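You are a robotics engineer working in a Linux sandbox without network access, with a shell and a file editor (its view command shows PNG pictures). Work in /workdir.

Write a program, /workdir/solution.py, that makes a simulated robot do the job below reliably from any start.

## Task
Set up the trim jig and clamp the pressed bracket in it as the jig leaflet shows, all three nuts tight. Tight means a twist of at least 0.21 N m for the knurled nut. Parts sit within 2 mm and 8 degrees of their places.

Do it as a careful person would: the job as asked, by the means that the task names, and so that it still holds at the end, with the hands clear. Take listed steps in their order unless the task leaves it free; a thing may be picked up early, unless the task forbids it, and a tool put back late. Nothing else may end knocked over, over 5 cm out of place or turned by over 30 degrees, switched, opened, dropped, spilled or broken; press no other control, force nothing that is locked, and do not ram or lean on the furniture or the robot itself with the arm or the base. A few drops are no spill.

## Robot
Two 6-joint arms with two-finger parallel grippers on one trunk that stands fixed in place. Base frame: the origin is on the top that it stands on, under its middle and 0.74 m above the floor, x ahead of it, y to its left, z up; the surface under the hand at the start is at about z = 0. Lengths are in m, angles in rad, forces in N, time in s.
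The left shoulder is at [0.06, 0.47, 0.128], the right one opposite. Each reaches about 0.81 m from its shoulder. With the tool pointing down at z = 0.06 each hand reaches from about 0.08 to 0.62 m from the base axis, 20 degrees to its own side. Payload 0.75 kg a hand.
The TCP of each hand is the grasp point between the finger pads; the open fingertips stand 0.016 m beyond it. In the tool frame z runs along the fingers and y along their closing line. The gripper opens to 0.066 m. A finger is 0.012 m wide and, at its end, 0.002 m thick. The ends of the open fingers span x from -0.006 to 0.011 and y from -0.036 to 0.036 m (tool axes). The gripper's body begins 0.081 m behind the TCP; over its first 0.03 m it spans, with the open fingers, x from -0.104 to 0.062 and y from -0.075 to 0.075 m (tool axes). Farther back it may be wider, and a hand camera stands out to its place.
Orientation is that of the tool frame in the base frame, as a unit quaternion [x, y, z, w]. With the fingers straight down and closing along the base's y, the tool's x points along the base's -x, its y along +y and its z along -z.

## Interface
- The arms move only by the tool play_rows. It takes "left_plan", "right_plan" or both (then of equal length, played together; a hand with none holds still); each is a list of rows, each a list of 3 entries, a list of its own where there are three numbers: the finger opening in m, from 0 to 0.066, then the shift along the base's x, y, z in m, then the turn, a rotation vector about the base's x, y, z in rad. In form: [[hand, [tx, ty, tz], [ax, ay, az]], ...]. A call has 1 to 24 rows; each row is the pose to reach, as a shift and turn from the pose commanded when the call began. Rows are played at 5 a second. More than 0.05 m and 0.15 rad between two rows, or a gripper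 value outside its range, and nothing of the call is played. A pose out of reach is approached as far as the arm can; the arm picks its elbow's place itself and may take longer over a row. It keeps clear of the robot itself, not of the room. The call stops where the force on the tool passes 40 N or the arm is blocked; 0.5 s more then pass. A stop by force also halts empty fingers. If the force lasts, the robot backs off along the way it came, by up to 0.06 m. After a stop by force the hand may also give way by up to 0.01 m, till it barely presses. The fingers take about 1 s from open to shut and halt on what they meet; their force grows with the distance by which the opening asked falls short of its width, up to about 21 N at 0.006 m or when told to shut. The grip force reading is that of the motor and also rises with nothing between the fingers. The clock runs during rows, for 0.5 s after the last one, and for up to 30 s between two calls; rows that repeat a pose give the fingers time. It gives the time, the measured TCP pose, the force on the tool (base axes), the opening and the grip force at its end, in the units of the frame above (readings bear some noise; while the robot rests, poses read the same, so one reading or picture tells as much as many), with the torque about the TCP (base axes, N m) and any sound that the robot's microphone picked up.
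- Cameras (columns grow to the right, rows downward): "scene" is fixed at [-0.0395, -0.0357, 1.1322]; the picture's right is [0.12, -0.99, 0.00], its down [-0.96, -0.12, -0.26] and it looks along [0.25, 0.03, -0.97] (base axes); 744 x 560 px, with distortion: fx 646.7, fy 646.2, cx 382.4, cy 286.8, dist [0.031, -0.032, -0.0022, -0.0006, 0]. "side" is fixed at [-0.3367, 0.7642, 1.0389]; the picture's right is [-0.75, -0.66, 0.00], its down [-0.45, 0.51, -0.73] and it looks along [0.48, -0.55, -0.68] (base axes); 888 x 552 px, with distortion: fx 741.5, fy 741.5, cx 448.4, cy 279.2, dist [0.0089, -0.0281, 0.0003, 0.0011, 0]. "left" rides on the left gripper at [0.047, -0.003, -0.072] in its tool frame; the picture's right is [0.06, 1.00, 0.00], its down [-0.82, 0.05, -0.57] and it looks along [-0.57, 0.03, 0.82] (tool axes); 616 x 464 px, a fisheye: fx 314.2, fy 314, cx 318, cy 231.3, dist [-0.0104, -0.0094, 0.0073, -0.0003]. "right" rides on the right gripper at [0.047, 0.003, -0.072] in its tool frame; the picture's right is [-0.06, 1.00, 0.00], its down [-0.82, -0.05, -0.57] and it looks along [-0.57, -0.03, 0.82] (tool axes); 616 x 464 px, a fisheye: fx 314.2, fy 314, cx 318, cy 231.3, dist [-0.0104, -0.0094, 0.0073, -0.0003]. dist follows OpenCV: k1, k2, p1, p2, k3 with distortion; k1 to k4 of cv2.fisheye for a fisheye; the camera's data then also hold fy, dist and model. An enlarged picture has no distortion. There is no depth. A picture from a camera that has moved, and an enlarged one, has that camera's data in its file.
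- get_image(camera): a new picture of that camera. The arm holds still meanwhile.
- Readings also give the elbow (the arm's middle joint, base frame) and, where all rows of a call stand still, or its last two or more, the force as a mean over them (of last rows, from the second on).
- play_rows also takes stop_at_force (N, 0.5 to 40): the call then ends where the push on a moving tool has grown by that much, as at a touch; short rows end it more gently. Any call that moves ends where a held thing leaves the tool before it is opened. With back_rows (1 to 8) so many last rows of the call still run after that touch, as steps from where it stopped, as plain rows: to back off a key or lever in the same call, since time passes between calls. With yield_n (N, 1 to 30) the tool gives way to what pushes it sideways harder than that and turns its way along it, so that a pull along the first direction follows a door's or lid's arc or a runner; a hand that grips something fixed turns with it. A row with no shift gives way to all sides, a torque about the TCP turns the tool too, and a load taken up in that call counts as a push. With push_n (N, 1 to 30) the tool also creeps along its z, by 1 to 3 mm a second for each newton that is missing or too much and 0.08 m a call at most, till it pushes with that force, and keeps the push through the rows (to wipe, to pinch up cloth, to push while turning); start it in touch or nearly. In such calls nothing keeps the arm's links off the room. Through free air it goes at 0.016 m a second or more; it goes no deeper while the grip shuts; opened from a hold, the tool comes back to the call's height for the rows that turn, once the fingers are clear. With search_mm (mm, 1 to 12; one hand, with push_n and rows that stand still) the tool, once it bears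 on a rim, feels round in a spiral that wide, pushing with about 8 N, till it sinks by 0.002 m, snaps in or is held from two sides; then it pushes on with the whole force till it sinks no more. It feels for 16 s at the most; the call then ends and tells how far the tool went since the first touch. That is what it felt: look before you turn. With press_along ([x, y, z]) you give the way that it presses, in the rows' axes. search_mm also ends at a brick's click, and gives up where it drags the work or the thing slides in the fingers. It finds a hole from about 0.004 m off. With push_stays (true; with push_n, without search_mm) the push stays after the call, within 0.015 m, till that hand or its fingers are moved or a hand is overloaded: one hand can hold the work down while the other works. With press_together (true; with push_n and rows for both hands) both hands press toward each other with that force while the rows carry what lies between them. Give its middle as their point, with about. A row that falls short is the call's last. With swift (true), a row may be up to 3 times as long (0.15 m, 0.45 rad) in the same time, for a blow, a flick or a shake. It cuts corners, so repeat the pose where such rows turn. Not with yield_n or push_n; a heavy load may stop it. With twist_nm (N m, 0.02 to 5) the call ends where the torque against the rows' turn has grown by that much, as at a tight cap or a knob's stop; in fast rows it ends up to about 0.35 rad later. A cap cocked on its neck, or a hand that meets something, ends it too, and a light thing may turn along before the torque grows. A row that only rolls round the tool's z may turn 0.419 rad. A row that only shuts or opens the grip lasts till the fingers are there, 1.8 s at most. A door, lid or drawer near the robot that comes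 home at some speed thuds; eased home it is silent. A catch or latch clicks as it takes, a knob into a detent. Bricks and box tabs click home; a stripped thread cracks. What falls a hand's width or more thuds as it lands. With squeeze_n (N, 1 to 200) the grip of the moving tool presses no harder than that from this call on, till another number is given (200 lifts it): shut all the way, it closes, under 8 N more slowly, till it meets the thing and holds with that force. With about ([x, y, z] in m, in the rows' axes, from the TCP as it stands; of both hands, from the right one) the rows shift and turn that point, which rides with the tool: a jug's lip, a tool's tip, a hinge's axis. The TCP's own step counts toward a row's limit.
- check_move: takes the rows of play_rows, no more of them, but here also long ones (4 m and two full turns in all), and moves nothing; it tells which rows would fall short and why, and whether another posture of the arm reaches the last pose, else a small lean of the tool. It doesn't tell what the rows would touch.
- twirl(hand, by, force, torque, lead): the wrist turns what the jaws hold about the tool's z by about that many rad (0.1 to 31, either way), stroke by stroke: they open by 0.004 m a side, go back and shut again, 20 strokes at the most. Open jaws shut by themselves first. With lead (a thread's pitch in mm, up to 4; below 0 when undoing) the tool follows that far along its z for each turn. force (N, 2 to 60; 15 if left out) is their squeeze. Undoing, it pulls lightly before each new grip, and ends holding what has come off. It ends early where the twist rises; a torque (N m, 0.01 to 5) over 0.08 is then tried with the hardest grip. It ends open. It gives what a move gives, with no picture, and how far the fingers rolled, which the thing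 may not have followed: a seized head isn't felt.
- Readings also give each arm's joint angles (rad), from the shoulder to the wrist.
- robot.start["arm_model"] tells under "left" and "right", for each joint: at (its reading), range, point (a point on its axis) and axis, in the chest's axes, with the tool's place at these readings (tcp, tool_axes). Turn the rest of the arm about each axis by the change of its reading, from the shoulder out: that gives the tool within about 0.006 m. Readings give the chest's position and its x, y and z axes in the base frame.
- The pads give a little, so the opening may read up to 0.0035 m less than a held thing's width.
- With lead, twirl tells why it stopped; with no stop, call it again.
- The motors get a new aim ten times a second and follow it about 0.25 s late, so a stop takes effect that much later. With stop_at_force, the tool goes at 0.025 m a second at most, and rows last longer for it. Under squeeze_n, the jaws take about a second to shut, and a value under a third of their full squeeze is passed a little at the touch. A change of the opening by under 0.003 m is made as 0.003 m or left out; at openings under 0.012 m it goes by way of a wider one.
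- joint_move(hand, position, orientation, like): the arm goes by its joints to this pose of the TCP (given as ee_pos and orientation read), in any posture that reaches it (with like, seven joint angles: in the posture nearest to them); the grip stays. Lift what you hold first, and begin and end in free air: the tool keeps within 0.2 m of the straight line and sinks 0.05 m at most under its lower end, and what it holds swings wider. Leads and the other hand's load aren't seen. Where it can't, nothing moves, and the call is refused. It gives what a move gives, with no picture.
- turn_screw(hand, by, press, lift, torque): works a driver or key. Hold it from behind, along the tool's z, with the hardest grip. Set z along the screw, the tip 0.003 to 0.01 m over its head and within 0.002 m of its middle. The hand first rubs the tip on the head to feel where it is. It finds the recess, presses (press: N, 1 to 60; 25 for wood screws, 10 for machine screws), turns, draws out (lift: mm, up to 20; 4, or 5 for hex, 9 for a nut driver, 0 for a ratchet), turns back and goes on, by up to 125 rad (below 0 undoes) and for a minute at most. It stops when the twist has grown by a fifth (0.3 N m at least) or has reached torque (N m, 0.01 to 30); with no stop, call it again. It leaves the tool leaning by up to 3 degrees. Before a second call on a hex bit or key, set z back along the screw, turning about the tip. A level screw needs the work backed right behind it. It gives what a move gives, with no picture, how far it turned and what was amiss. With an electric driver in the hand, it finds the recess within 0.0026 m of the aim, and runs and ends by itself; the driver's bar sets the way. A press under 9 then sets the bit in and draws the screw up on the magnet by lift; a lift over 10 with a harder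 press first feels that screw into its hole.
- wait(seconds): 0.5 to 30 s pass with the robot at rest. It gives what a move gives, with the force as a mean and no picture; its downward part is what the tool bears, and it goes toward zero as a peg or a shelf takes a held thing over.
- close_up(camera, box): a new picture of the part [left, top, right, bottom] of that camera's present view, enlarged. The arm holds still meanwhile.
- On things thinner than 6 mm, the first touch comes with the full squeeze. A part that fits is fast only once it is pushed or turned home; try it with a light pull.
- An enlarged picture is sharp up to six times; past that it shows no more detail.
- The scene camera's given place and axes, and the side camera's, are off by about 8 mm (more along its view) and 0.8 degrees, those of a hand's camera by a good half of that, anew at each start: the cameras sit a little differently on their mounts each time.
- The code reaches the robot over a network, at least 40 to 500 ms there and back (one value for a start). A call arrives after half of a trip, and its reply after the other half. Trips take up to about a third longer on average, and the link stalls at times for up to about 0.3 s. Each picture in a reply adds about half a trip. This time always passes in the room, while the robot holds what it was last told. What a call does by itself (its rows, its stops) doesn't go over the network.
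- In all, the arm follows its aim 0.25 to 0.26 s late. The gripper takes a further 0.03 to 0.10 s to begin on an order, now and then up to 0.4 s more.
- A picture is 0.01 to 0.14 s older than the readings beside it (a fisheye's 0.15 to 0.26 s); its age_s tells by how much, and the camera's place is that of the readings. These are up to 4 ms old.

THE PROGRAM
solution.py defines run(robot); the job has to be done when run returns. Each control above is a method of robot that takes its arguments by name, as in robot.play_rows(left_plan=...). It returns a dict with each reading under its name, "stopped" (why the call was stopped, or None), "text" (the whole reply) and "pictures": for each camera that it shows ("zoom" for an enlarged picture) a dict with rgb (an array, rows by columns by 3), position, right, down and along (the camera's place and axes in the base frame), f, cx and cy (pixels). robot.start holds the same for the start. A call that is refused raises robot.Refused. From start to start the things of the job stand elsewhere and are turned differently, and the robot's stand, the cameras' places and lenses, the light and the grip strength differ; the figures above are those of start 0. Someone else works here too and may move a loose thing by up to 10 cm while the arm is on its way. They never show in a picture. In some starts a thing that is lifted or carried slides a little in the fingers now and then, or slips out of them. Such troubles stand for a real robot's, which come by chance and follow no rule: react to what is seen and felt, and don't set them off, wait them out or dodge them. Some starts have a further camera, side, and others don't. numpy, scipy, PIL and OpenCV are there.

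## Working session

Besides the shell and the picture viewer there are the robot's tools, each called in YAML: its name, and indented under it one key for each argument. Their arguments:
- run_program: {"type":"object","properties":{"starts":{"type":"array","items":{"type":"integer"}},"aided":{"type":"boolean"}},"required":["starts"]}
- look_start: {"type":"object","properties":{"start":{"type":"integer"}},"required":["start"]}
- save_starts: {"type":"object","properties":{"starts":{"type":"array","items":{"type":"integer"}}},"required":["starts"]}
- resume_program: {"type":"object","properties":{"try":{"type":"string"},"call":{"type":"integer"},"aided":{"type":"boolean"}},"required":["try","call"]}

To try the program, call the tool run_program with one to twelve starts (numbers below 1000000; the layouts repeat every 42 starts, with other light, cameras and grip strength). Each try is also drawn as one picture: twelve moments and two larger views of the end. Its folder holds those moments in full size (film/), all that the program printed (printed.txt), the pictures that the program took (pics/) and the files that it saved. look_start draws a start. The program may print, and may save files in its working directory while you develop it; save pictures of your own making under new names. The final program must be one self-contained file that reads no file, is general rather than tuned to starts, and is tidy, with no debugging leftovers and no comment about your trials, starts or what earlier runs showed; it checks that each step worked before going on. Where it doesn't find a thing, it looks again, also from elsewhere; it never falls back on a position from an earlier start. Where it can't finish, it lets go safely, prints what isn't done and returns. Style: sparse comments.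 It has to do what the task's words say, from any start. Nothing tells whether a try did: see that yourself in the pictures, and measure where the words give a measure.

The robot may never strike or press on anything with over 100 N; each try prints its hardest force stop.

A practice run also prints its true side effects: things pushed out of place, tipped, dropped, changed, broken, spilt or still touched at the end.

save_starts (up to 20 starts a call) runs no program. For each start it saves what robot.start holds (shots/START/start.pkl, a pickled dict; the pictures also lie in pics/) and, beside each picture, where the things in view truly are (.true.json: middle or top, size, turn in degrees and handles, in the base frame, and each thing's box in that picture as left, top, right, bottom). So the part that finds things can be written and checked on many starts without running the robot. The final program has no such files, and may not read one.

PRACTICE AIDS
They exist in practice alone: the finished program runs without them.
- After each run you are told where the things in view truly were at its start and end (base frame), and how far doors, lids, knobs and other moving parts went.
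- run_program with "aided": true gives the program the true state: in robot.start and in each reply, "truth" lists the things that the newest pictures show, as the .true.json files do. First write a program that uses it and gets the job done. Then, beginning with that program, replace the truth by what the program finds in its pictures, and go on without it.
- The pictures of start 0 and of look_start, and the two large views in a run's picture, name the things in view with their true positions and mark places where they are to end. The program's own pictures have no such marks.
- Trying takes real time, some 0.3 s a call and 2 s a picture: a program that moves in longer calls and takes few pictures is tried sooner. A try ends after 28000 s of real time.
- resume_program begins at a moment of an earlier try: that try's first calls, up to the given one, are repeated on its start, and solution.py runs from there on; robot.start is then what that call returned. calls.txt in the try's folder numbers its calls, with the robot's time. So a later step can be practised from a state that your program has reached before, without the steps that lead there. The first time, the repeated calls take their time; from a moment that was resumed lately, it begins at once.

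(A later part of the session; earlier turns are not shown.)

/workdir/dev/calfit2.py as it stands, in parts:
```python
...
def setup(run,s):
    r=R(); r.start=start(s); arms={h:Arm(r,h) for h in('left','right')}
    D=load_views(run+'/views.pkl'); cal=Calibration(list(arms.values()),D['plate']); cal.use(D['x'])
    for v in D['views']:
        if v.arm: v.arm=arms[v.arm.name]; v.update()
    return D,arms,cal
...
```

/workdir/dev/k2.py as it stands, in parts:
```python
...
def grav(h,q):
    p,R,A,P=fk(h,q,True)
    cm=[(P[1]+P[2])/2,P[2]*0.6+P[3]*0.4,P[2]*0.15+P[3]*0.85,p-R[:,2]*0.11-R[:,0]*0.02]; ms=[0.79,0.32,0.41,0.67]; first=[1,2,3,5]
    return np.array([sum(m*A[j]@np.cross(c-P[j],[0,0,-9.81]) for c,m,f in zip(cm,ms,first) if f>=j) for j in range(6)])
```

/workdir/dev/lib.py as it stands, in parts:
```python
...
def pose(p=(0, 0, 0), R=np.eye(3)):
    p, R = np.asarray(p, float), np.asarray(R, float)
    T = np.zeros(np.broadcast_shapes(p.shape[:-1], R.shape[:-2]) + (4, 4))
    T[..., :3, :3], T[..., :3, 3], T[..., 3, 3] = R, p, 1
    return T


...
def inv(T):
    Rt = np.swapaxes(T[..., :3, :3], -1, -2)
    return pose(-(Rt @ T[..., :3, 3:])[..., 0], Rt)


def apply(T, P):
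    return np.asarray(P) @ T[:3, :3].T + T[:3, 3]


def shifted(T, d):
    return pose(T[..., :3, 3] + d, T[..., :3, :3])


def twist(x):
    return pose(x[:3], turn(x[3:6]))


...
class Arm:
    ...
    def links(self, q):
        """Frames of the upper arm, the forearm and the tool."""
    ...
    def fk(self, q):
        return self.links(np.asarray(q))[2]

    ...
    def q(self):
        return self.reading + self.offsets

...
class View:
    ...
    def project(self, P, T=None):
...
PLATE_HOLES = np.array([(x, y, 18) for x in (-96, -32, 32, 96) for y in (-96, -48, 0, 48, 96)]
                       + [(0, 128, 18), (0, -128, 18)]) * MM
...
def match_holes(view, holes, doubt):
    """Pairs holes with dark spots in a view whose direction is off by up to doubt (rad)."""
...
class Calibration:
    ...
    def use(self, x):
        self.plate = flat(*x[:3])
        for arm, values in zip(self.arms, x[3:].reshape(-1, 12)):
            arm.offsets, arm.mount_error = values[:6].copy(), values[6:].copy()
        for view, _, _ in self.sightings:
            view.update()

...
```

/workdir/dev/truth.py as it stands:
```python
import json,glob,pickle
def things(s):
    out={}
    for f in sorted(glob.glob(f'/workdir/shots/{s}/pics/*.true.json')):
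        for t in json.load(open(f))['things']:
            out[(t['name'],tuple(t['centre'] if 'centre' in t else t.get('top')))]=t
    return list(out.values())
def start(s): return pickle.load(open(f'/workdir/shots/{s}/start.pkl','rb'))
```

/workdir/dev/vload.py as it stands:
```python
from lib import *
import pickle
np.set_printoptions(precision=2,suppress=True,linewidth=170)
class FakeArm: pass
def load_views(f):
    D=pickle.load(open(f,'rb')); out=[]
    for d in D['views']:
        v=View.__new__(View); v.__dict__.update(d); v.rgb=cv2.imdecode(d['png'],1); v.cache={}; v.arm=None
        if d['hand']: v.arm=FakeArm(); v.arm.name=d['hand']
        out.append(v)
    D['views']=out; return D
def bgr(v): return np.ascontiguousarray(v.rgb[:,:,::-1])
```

View /workdir/v/m1.png

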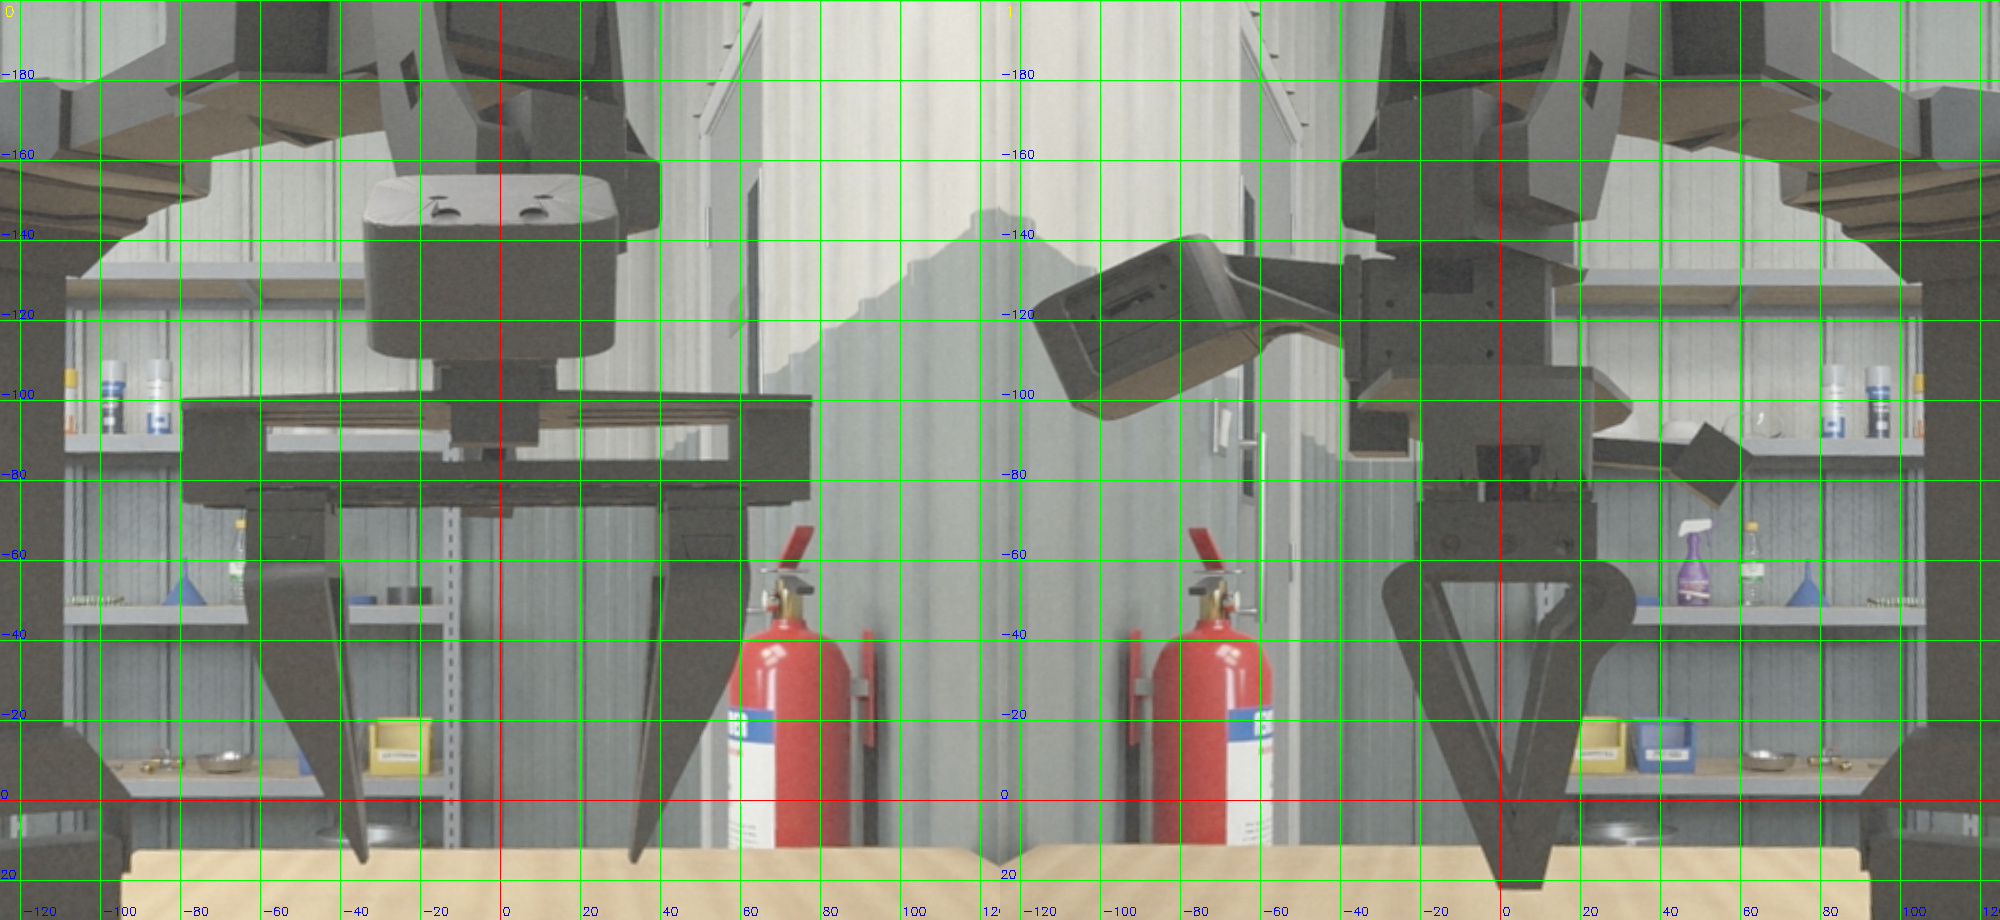

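```bash
cd /workdir/dev; cat > calfit4.py <<'E'
from calfit2 import *
D,arms,cal=setup('../runs/009_start1',1)
D2,arms2,cal2=setup('../runs/008_start1',1)
S=[]
for DD,c in((D,cal),(D2,cal2)):
  for k,v in enumerate(DD['views'][1:DD['n0']+1]):
    if v.model!='fisheye' or (DD is D and v.arm.name=='left' and k%3!=2): continue
    i,sp=match_holes(v,apply(c.plate,PLATE_HOLES),0.05); v.arm=arms[v.arm.name]; S.append((v,PLATE_HOLES[i],sp,k2.grav(v.arm.name,v.reading),v.f.copy(),v.centre.copy()))
for mode in ('none','base','basep','intr','sag','sign','link','base+sag','base+sag+intr'):
    def res(x,show=False):
        cal.use(x[:27]); E=[]
        for v,H,sp,g,f,c in S:
            k=27+(24 if v.arm.name=='right' else 0); q=v.reading+v.arm.offsets; e=x[k:k+6]; e2=x[k+6:k+12]; e3=x[k+12:k+18]; e4=x[k+18:k+24]
            if 'sag' in mode: q=q+e*(g-[0,6,3.4,0,0,0])
            if 'sign' in mode: q=q+e*0.2*np.tanh(g/0.02)
            T=v.arm.fk(q)
            if 'link' in mode:
                U,F,_=v.arm.links(q); T=shifted(T,U[:3,:3]@e4[:3]*0.1+F[:3,:3]@e4[3:]*0.1)
            T=T@v.arm.mount
            if 'base' in mode: B=pose(v.arm.base); T=B@twist(e2*[0.1,0.1,0.1,0.3,0.3,0.3]*(1 if mode!='basep' else np.array([1,1,1,0,0,0])))@inv(B)@T
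            v.f,v.centre=(f*(1+e3[:2]*0.3),c+e3[2:4]*100) if 'intr' in mode else (f,c)
            E.append(v.project(apply(cal.plate,H),T)-sp)
        if show: return E
        return np.r_[np.concatenate(E).ravel()/0.3,(x[:27]-cal.prior)/cal.spread,x[27:]/0.03]
    x=least_squares(res,np.r_[D['x'],np.zeros(48)],loss='soft_l1',max_nfev=25).x
    E=res(x,True); m=np.array([np.median(np.linalg.norm(e,axis=1)) for e in E]); hs=np.array([s[0].arm.name for s in S])
    print(mode,m[hs=='left'],m[hs=='right'].mean().round(2))
    nz=lambda a:np.round(a[np.abs(a)>1e-6]*1000,1)
    print('   ',nz(x[27:51]),nz(x[51:]))
E
python3 calfit4.py
python3 -c "
from vload import *
L=load_views('../runs/009_start1/views.pkl')['LOG']
np.set_printoptions(precision=1)
for j in (1,2,4):
  print('joint',j,L[3][4][j]*1000)
  print(' | '.join(f\"{'w' if not A else len(A)}:{(A[0][j]-L[i-1][1][j]+s[j])*1000 if A else 0:.0f}{'e' if A and np.any(A[0]!=A[-1]) else ''}>{(q[j]-L[i-1][1][j])*1000:.1f}\" for i,(A,q,t,s,b) in enumerate(L) if 0<i<70))
"
```

```text
none [0.21 0.29 0.35 0.31 0.66 0.31 0.32 0.64 0.24 0.32 1.05 1.72 0.25 0.39 0.41 1.12] 0.27
    [] []
base [0.19 0.21 0.45 0.31 0.55 0.26 0.2  0.51 0.2  0.24 0.92 1.78 0.28 0.26 0.26 1.46] 0.27
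    [ 1.4  3.8 28.  14.9 -6.2  2.5] [ -1.3  -3.6   2.1 -11.9   1.7   3.1]
basep [0.22 0.3  0.47 0.35 0.59 0.33 0.18 0.51 0.19 0.26 0.95 1.71 0.21 0.32 0.42 1.33] 0.27
    [ 1.6  3.7 26.3] [-1.5 -3.5  0.9]
intr [0.26 0.26 0.31 0.29 0.73 0.35 0.15 0.59 0.22 0.25 1.04 1.7  0.27 0.33 0.39 1.17] 0.27
    [ 9.  14.3  1.2 15.4] [ 1.8  3.3  7.4 -0.4]
sag [0.22 0.26 0.32 0.35 0.48 0.33 0.25 0.32 0.17 0.25 0.93 1.43 0.25 0.36 0.56 0.83] 0.26
    [  0.1  11.7  -4.1 -15.4  38.2] [ 0.4 -1.9  4.3  5.9  8.4]
sign [0.25 0.38 0.32 0.3  0.58 0.47 0.17 0.49 0.22 0.31 1.04 1.67 0.13 0.4  0.25 0.87] 0.27
    [ 3.7 -4.7  4.1  2.3 12.6] [ 0.9 -1.2 -1.8 -0.4 -2.9]
link [0.24 0.22 0.21 0.31 0.43 0.28 0.27 0.44 0.24 0.3  1.03 1.71 0.28 0.33 0.65 1.15] 0.26
    [ -5.9 -12.6 -22.7 -12.8 -12.6   3.8] [ 5.  -2.6  4.   7.2 -2.6  2.4]
base+sag [0.17 0.27 0.43 0.44 0.39 0.33 0.18 0.42 0.15 0.21 0.92 1.54 0.25 0.31 0.47 1.04] 0.26
    [ 0.1  9.8 -0.1 -9.6 36.3  1.2 -0.5 15.2 13.1 -2.   2.5] [  0.5  -1.3   0.    1.3   2.7  -1.1   0.8  -5.9 -16.5   6.2   3.1]
base+sag+intr [0.17 0.25 0.44 0.42 0.37 0.33 0.21 0.42 0.15 0.24 0.89 1.5  0.24 0.28 0.43 0.96] 0.25
    [ -0.   10.2   0.8  -8.9  38.6   1.2   0.1  15.7  12.4  -2.2   2.5   0.1   1.  -15.3   3.1] [  0.5  -1.4   0.9   2.1   6.4  -1.1   0.1  -6.4 -14.4   4.8   3.1   1.6   2.3   7.7   3.6]
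joint 1 18.80201332545436
2:20e>1.8 | 3:20>0.8 | 3:-23e>-2.0 | 1:-23>-3.3 | w:0>-2.0 | 3:-21e>-4.5 | 2:-25>-7.7 | 2:-23e>-1.9 | 1:-23>-3.3 | 2:26e>-2.2 | w:0>0.2 | 3:24>6.9 | 4:15e>-0.5 | 2:-15>-0.2 | 4:-20e>-0.5 | 2:-21>-0.8 | w:0>-0.5 | 3:15e>-0.6 | 1:23>5.6 | 4:19e>1.7 | 3:-26>-6.9 | 4:-23e>-1.3 | w:0>-0.7 | 1:-17>-1.4 | 2:-19e>-2.3 | 1:-24>-7.7 | 3:-20e>-2.4 | 3:15>0.5 | w:0>1.1 | 3:22e>2.5 | 1:20>6.0 | 2:15e>0.1 | 3:15>-0.1 | 4:21e>0.6 | w:0>-0.2 | 1:22>1.1 | 3:20e>4.0 | 1:23>3.4 | 2:24e>4.0 | 1:15>-0.2 | w:0>-0.2 | 2:23e>0.6 | 1:17>1.0 | 4:19e>0.4 | 1:25>2.7 | 3:-23e>-2.5 | w:0>-0.8 | 1:-23>-3.0 | 3:-22e>-3.5 | 1:-18>-2.7 | 2:-25e>-4.4 | 3:-23>-7.1 | w:0>-0.3 | 3:12e>0.0 | 1:21>0.3 | 4:18e>1.2 | 2:-22>-5.0 | 3:-17e>-2.9 | w:0>-0.3 | 3:-15>0.0 | 2:-23e>-2.1 | 2:-15>0.2 | 4:-21e>-3.1 | 2:-22>-5.3 | w:0>-0.6 | 2:-25e>-1.7 | 3:-21>-1.4 | 3:19e>-0.1 | 3:22>4.3
joint 2 8.0
2:9e>0.2 | 3:11>9.1 | 3:-11e>-2.6 | 1:-7>-0.7 | w:0>-0.2 | 3:-15e>-4.8 | 2:-8>-1.2 | 2:-12e>-1.6 | 1:-5>0.4 | 2:9e>0.3 | w:0>0.3 | 3:12>6.6 | 4:10e>4.8 | 2:-10>-0.7 | 4:-11e>-1.2 | 2:-13>-6.2 | w:0>-2.6 | 3:-7e>0.3 | 1:-12>-1.8 | 4:-14e>-6.2 | 3:7>0.8 | 4:6e>0.1 | w:0>1.2 | 1:14>10.0 | 2:8e>4.5 | 1:12>4.4 | 3:11e>2.9 | 3:-11>-4.9 | w:0>-2.1 | 3:-10e>-2.1 | 1:-10>-7.0 | 2:-7e>-0.8 | 3:-14>-0.5 | 4:-11e>-1.6 | w:0>-0.3 | 1:14>6.8 | 3:9e>1.6 | 1:8>2.7 | 2:-11e>-0.5 | 1:-12>-2.7 | w:0>-0.7 | 2:-12e>-1.2 | 1:-12>-5.0 | 4:-8e>-0.7 | 1:-7>-0.3 | 3:-10e>-3.4 | w:0>0.2 | 1:-11>-5.1 | 3:-6e>-2.1 | 1:-8>0.1 | 2:-11e>-0.6 | 3:-10>-0.7 | w:0>-1.4 | 3:-11e>-0.5 | 1:-11>-0.5 | 4:-11e>-1.6 | 2:7>1.3 | 3:12e>7.4 | w:0>-0.5 | 3:8>-0.6 | 2:13e>2.7 | 2:14>2.2 | 4:9e>1.5 | 2:-11>-1.6 | w:0>-4.1 | 2:-10e>-3.0 | 3:-14>-3.5 | 3:-5e>-0.2 | 3:-10>-0.4
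joint 4 3.6000000000000005
2:-8e>-0.7 | 3:-8>-9.3 | 3:4e>2.0 | 1:4>1.7 | w:0>-0.2 | 3:7e>-2.1 | 2:-8>-7.5 | 2:-8e>-4.8 | 1:-2>-2.0 | 2:5e>0.8 | w:0>0.1 | 3:8>2.8 | 4:5e>0.1 | 2:8>1.6 | 4:6e>0.1 | 2:6>5.0 | w:0>-0.2 | 3:7e>-1.5 | 1:6>1.8 | 4:9e>3.7 | 3:-8>-5.9 | 4:-2e>-2.3 | w:0>-1.3 | 1:-9>-8.0 | 2:8e>1.8 | 1:6>1.4 | 3:9e>6.4 | 3:6>4.6 | w:0>1.6 | 3:9e>2.7 | 1:6>5.5 | 2:6e>0.8 | 3:9>1.7 | 4:2e>-0.7 | w:0>-0.1 | 1:-8>-4.7 | 3:-7e>-2.1 | 1:-7>-5.6 | 2:-8e>-1.4 | 1:-4>0.3 | w:0>-0.4 | 2:-6e>-2.7 | 1:-8>-0.2 | 4:-7e>-2.0 | 1:-6>-9.1 | 3:7e>7.2 | w:0>-1.5 | 1:4>8.5 | 3:4e>4.2 | 1:-6>-3.6 | 2:-5e>-2.7 | 3:-6>-2.0 | w:0>-0.9 | 3:-5e>-3.6 | 1:-4>-1.5 | 4:-7e>-2.3 | 2:4>2.0 | 3:3e>0.3 | w:0>-0.3 | 3:7>6.6 | 2:-8e>-2.7 | 2:-9>-1.9 | 4:-4e>3.7 | 2:-8>-7.1 | w:0>-0.5 | 2:-7e>-1.0 | 3:-8>-7.7 | 3:3e>-5.1 | 3:5>2.1
```

```bash
cd /workdir && ls -la . src dev && cat src/00_head.py src/10_arm.py
```

```text
.:
total 68
drwxr-xr-x  9 agent agent  4096 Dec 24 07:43 .
drwxr-xr-x 22 root  root   4096 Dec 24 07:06 ..
drwxr-xr-x  2 agent agent  4096 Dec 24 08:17 dev
drwxr-xr-x  2 agent agent  4096 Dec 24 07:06 pics
drwxr-xr-x 11 agent agent  4096 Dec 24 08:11 runs
drwxr-xr-x 62 agent agent  4096 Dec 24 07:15 shots
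-rw-r--r--  1 agent agent 24700 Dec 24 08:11 solution.py
drwxr-xr-x  2 agent agent  4096 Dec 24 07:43 src
drwxr-xr-x  3 agent agent  4096 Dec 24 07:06 start0
drwxr-xr-x  2 agent agent  4096 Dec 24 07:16 v

dev:
total 196
drwxr-xr-x 2 agent agent   4096 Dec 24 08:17 .
drwxr-xr-x 9 agent agent   4096 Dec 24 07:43 ..
-rw-r--r-- 1 agent agent    332 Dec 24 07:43 build.py
-rw-r--r-- 1 agent agent 100819 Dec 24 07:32 cal6.pkl
-rw-r--r-- 1 agent agent   1973 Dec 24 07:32 calfit.py
-rw-r--r-- 1 agent agent   1869 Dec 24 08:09 calfit2.py
-rw-r--r-- 1 agent agent    460 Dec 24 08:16 calfit3.py
-rw-r--r-- 1 agent agent   1826 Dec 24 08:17 calfit4.py
-rw-r--r-- 1 agent agent    806 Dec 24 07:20 camlib.py
-rw-r--r-- 1 agent agent    760 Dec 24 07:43 devlog.py
-rw-r--r-- 1 agent agent   1557 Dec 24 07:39 fr.py
-rw-r--r-- 1 agent agent   1642 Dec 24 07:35 k2.py
-rw-r--r-- 1 agent agent   1151 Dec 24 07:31 kin.py
-rw-r--r-- 1 agent agent  20756 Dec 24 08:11 lib.py
-rw-r--r-- 1 agent agent    811 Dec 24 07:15 mont.py
-rw-r--r-- 1 agent agent   2952 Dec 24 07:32 pnp0.py
-rw-r--r-- 1 agent agent   3082 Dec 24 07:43 t1.py
-rw-r--r-- 1 agent agent   3180 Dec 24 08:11 t2.py
-rw-r--r-- 1 agent agent    361 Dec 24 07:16 truth.py
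-rw-r--r-- 1 agent agent    472 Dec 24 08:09 vload.py

src:
total 40
drwxr-xr-x 2 agent agent 4096 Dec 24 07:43 .
drwxr-xr-x 9 agent agent 4096 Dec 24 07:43 ..
-rw-r--r-- 1 agent agent 1959 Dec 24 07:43 00_head.py
-rw-r--r-- 1 agent agent 9300 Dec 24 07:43 10_arm.py
-rw-r--r-- 1 agent agent 4271 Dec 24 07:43 20_view.py
-rw-r--r-- 1 agent agent 5220 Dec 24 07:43 30_calib.py
"""Sets up the trim jig and clamps the bracket in it, in the leaflet's order."""
import cv2
import numpy as np
from scipy.optimize import least_squares
from scipy.spatial.transform import Rotation

MM = 1e-3
X, Y, Z = np.eye(3)
DOWN = np.diag([-1.0, 1.0, -1.0])


class Trouble(Exception):
    """A step did not work out."""


# ---------------------------------------------------------------- poses

def unit(v):
    return v / np.maximum(np.linalg.norm(v, axis=-1, keepdims=True), 1e-12)


def turn(w):
    return Rotation.from_rotvec(w).as_matrix()


def turn_of(R):
    return Rotation.from_matrix(R).as_rotvec()


def spin(axis, a):
    """Rotation(s) by a about coordinate axis 0, 1 or 2."""
    a = np.asarray(a, float)
    R = np.zeros(a.shape + (3, 3))
    i, j = (axis + 1) % 3, (axis + 2) % 3
    R[..., axis, axis] = 1
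    R[..., i, i] = R[..., j, j] = np.cos(a)
    R[..., j, i] = np.sin(a)
    R[..., i, j] = -np.sin(a)
    return R


def pose(p=(0, 0, 0), R=np.eye(3)):
    p, R = np.asarray(p, float), np.asarray(R, float)
    T = np.zeros(np.broadcast_shapes(p.shape[:-1], R.shape[:-2]) + (4, 4))
    T[..., :3, :3], T[..., :3, 3], T[..., 3, 3] = R, p, 1
    return T


def flat(x, y, yaw, z=0.0):
    return pose((x, y, z), spin(2, yaw))


def inv(T):
    Rt = np.swapaxes(T[..., :3, :3], -1, -2)
    return pose(-(Rt @ T[..., :3, 3:])[..., 0], Rt)


def apply(T, P):
    return np.asarray(P) @ T[:3, :3].T + T[:3, 3]


def shifted(T, d):
    return pose(T[..., :3, 3] + d, T[..., :3, :3])


def twist(x):
    return pose(x[:3], turn(x[3:6]))


def yaw_of(T):
    return np.arctan2(T[1, 0], T[0, 0])


def angle(a, b):
    return np.arccos(np.clip(unit(a) @ unit(b), -1, 1))


def frame_along(z, x=X):
    """Rotation whose third axis is z and whose first axis is nearest to x."""
    z = unit(np.asarray(z, float))
    y = np.cross(z, x if abs(unit(x) @ z) < 0.999 else Y)
    y = unit(y)
    return np.column_stack([np.cross(y, z), y, z])
# ---------------------------------------------------------------- arms

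UPPER, CRANK, FOREARM, HAND = 0.3, 0.0595, 0.3, 0.1998
Q_LOW = np.array([-2.6, -1.5, 0.50, -2.2, 0.22, -2.93])
Q_HIGH = np.array([2.6, 1.16, 2.85, 2.2, 2.10, 2.93])
OPEN = 0.066


class Arm:
    """One arm. Joint angles and poses are the true ones: the readings plus calibrated offsets."""

    def __init__(self, robot, name):
        self.robot, self.name = robot, name
        start = robot.start
        model = start['arm_model'][name]
        chest = np.array(start['chest position'])
        self.base = np.array(model['point'][1]) + np.round(chest, 3)
        self.side = np.sign(self.base[1])
        self.signs = np.array([-1, 1, 1, -1, 1, -1.0]) if model['axis'][0][2] < 0 else np.ones(6)
        tool = pose(np.array(model['tcp']) + chest, np.array(model['tool_axes']).T)
        self.nominal_mount = inv(tool) @ given_pose(start['pictures'][name])
        self.nominal_mount[:3, :3] = Rotation.from_matrix(self.nominal_mount[:3, :3]).as_matrix()
        self.offsets, self.mount_error = np.zeros(6), np.zeros(6)
        self.opening = start[name + '_grip_width']
        self.ripple = np.zeros(6)
        self.aim = None
        self.load = 0.0
        self.read(start)

    def links(self, q):
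        """Frames of the upper arm, the forearm and the tool."""
        R1 = spin(2, q[..., 0]) @ spin(1, q[..., 1])
        R2 = R1 @ spin(1, q[..., 2])
        R = R2 @ spin(2, q[..., 3]) @ spin(1, q[..., 4]) @ spin(2, q[..., 5])
        elbow = self.base + R1 @ np.array([CRANK, 0, UPPER])
        tcp = elbow + R2[..., 2] * FOREARM + R[..., 2] * HAND
        return pose(self.base, R1), pose(elbow, R2), pose(tcp, R)

    def fk(self, q):
        return self.links(np.asarray(q))[2]

    def ik(self, T):
        """Joint angles for pose(s) T, and their distance from the nearest limit."""
        R = T[..., :3, :3]
        w = T[..., :3, 3] - R[..., 2] * HAND - self.base
        upper, crank = np.hypot(UPPER, CRANK), np.arctan2(CRANK, UPPER)
        cos = ((w ** 2).sum(-1) - upper ** 2 - FOREARM ** 2) / (2 * upper * FOREARM)
        bend = np.arccos(np.clip(cos, -1, 1))
        q0 = np.arctan2(w[..., 1], w[..., 0])
        q1 = (np.arctan2(np.hypot(w[..., 0], w[..., 1]), w[..., 2]) - crank
              - np.arctan2(FOREARM * np.sin(bend), upper + FOREARM * np.cos(bend)))
        M = np.swapaxes(spin(2, q0) @ spin(1, q1 + bend + crank), -1, -2) @ R
        q = np.stack([q0, q1, bend + crank, np.arctan2(M[..., 1, 2], M[..., 0, 2]),
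                      np.arccos(np.clip(M[..., 2, 2], -1, 1)),
                      np.arctan2(M[..., 2, 1], -M[..., 2, 0])], -1)
        return q, np.minimum(q - Q_LOW, Q_HIGH - q).min(-1)

    def jacobian(self, q, point=None):
        _, fore, tool = self.links(q)
        point = tool[:3, 3] if point is None else point
        wrist = fore[:3, 3] + fore[:3, 2] * FOREARM
        axes = np.array([Z, fore[:3, 1], fore[:3, 1], fore[:3, 2],
                         fore[:3, :3] @ spin(2, q[3])[:, 1], tool[:3, 2]])
        pivots = np.array([self.base, self.base, fore[:3, 3], wrist, wrist, wrist])
        return np.vstack([np.cross(axes, point - pivots).T, axes.T])

    @property
    def q(self):
        return self.reading + self.offsets

    @property
    def tool(self):
        return self.fk(self.q)

    @property
    def mount(self):
        return pose(self.mount_error[:3]) @ self.nominal_mount @ pose(R=turn(self.mount_error[3:]))

    def read(self, reply):
        q = np.delete(reply[self.name + '_joint angles'], 2) * self.signs
        J = self.jacobian(q)[:3]
        miss = reply[self.name + '_ee_pos'] - self.fk(q)[:3, 3]
        self.reading = q + np.linalg.solve(J.T @ J + 0.02 * np.eye(6), J.T @ miss)
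        self.width = reply[self.name + '_grip_width']
        self.force = np.array(reply[self.name + '_ft_force'])
        self.reply = reply

    def slack(self, q):
        """How far each joint hangs from its aim under gravity, and half its dead band."""
        upper, fore, tool = self.links(q)
        out = spin(2, q[0])[:, 0]
        elbow, tip = (fore[:3, 3] - self.base) @ out, (tool[:3, 3] - self.base) @ out
        wrist = elbow + FOREARM * fore[:3, 2] @ out
        torque = 9.81 * (0.65 * elbow + 0.845 * wrist + 0.30 * tip) - 6.0
        sag = np.array([0.3, 22.5 + 3.3 * torque, 6.0, 0.5, 0.3, 0.3]) * MM
        band = np.array([3.2, 19.5 + 2.0 * torque, 8.0, 3.0, 3.6, 3.4]) * MM
        return sag + self.give(q, -9.81 * self.load * Z), band

    def give(self, q, force, point=None):
        """Joint deflection under a force on the tool."""
        return self.jacobian(q, point)[:3].T @ force / np.array([250, 265, 227, 80, 90, 60.0])

    def sync(self, q):
        """Goes to q by an absolute move, after which the commanded pose is known."""
        aim = q - self.offsets - self.slack(q)[0]
        T = self.fk(aim)
        self.read(self.robot.joint_move(
            hand=self.name, position=T[:3, 3].tolist(), like=np.insert(aim * self.signs, 2, 0).tolist(),
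            orientation=Rotation.from_matrix(T[:3, :3]).as_quat().tolist()))
        self.aim, self.ripple = aim, np.zeros(6)

    def play(self, aims, openings=None, **options):
        """Plays joint aims as rows. Returns why the call was stopped, or None."""
        openings = [self.opening] * len(aims) if openings is None else openings
        steps, last = [], self.aim
        for aim, opening in zip(aims, openings):
            A, B = self.fk(last), self.fk(aim)
            n = int(max(np.linalg.norm(B[:3, 3] - A[:3, 3]) / 0.048,
                        np.linalg.norm(turn_of(B[:3, :3] @ A[:3, :3].T)) / 0.144)) + 1
            steps += [(last + (aim - last) * (i + 1) / n, opening) for i in range(n)]
            last = aim
        for i in range(0, len(steps), 24):
            A, chunk = self.fk(self.aim), steps[i:i + 24]
            rows = [[float(opening), (B[:3, 3] - A[:3, 3]).tolist(), turn_of(B[:3, :3] @ A[:3, :3].T).tolist()]
                    for B, opening in ((self.fk(aim), opening) for aim, opening in chunk)]
            self.read(self.robot.play_rows(**{self.name + '_plan': rows}, **options))
            self.aim, self.opening = chunk[-1]
            if self.reply['stopped']:
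                self.aim = self.reading - self.slack(self.q)[0]
                return self.reply['stopped']
        return None

    def follow(self, path, opening=None, hold=1, push=None):
        """Follows joint waypoints, leading each joint by its dead band, then eases off so that it rests."""
        aims, last, way = [], self.q, np.zeros(6)
        for q in path:
            step = q - last
            moving = np.abs(step) > 0.4 * MM
            way = np.where(moving, np.sign(step), way)
            sag, band = self.slack(q)
            if not aims:
                aims.append(last - self.offsets - self.slack(last)[0] - self.ripple + 0.8 * way * band)
            aims.append(q - self.offsets - sag - self.ripple + way * band)
            last = np.where(moving, q, last)
        if push is not None:
            aims += [aims[-1] + self.give(q, push) * f for f in (0.5, 1.0)]
        rest = q - self.offsets - sag - self.ripple + 0.3 * way * band
        aims += [aims[-1]] * hold + [rest]
        stopped = self.play(aims, None if opening is None else [opening] * len(aims))
        if push is None and not stopped:
            self.ripple = np.clip(self.ripple + (self.q - q) * np.abs(way), -10 * MM, 10 * MM)
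        return stopped

    def line(self, T, step=0.03):
        """Joint waypoints on the straight line to pose T."""
        A = self.tool
        d, w = T[:3, 3] - A[:3, 3], turn_of(T[:3, :3] @ A[:3, :3].T)
        n = int(max(np.linalg.norm(d) / step, np.linalg.norm(w) / (3 * step))) + 1
        f = np.arange(1, n + 1)[:, None] / n
        q, margin = self.ik(pose(A[:3, 3] + f * d, turn(f * w) @ A[:3, :3]))
        if margin.min() < -0.09:
            raise Trouble('a pose is out of reach')
        return list(q)

    def settle(self, T, point=(0, 0, 0), across=0.35 * MM, along=1.0 * MM, lean=0.012, tries=7):
        """Small corrections till the given point of the tool is where pose T puts it."""
        goal = apply(T, point)
        for _ in range(tries):
            here = apply(self.tool, point)
            miss, w = goal - here, turn_of(T[:3, :3] @ self.tool[:3, :3].T)
            level = abs(miss[2]) < along
            if np.hypot(*miss[:2]) < across and level and np.linalg.norm(w) < lean:
                return True
            weight = np.r_[1 / across, 1 / across, 1 / along, [1.5 / lean] * 3]
            J, error = self.jacobian(self.q, here) * weight[:, None], np.r_[miss, w] * weight
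            # The big joints stick and slip most, so the wrist does it alone where it can.
            for joints in ([3, 4, 5], [0, 3, 4, 5], [1, 3, 4, 5], [0, 1, 3, 4, 5], [0, 1, 2, 3, 4, 5]):
                step = np.zeros(6)
                step[joints] = np.linalg.lstsq(J[:, joints], error, rcond=None)[0]
                if np.linalg.norm(J @ step - error) < 0.9:
                    break
            if self.follow([self.q + step]):
                break
        return False

    def grip(self, opening, **options):
        return self.play([self.aim], [opening], **options)
```

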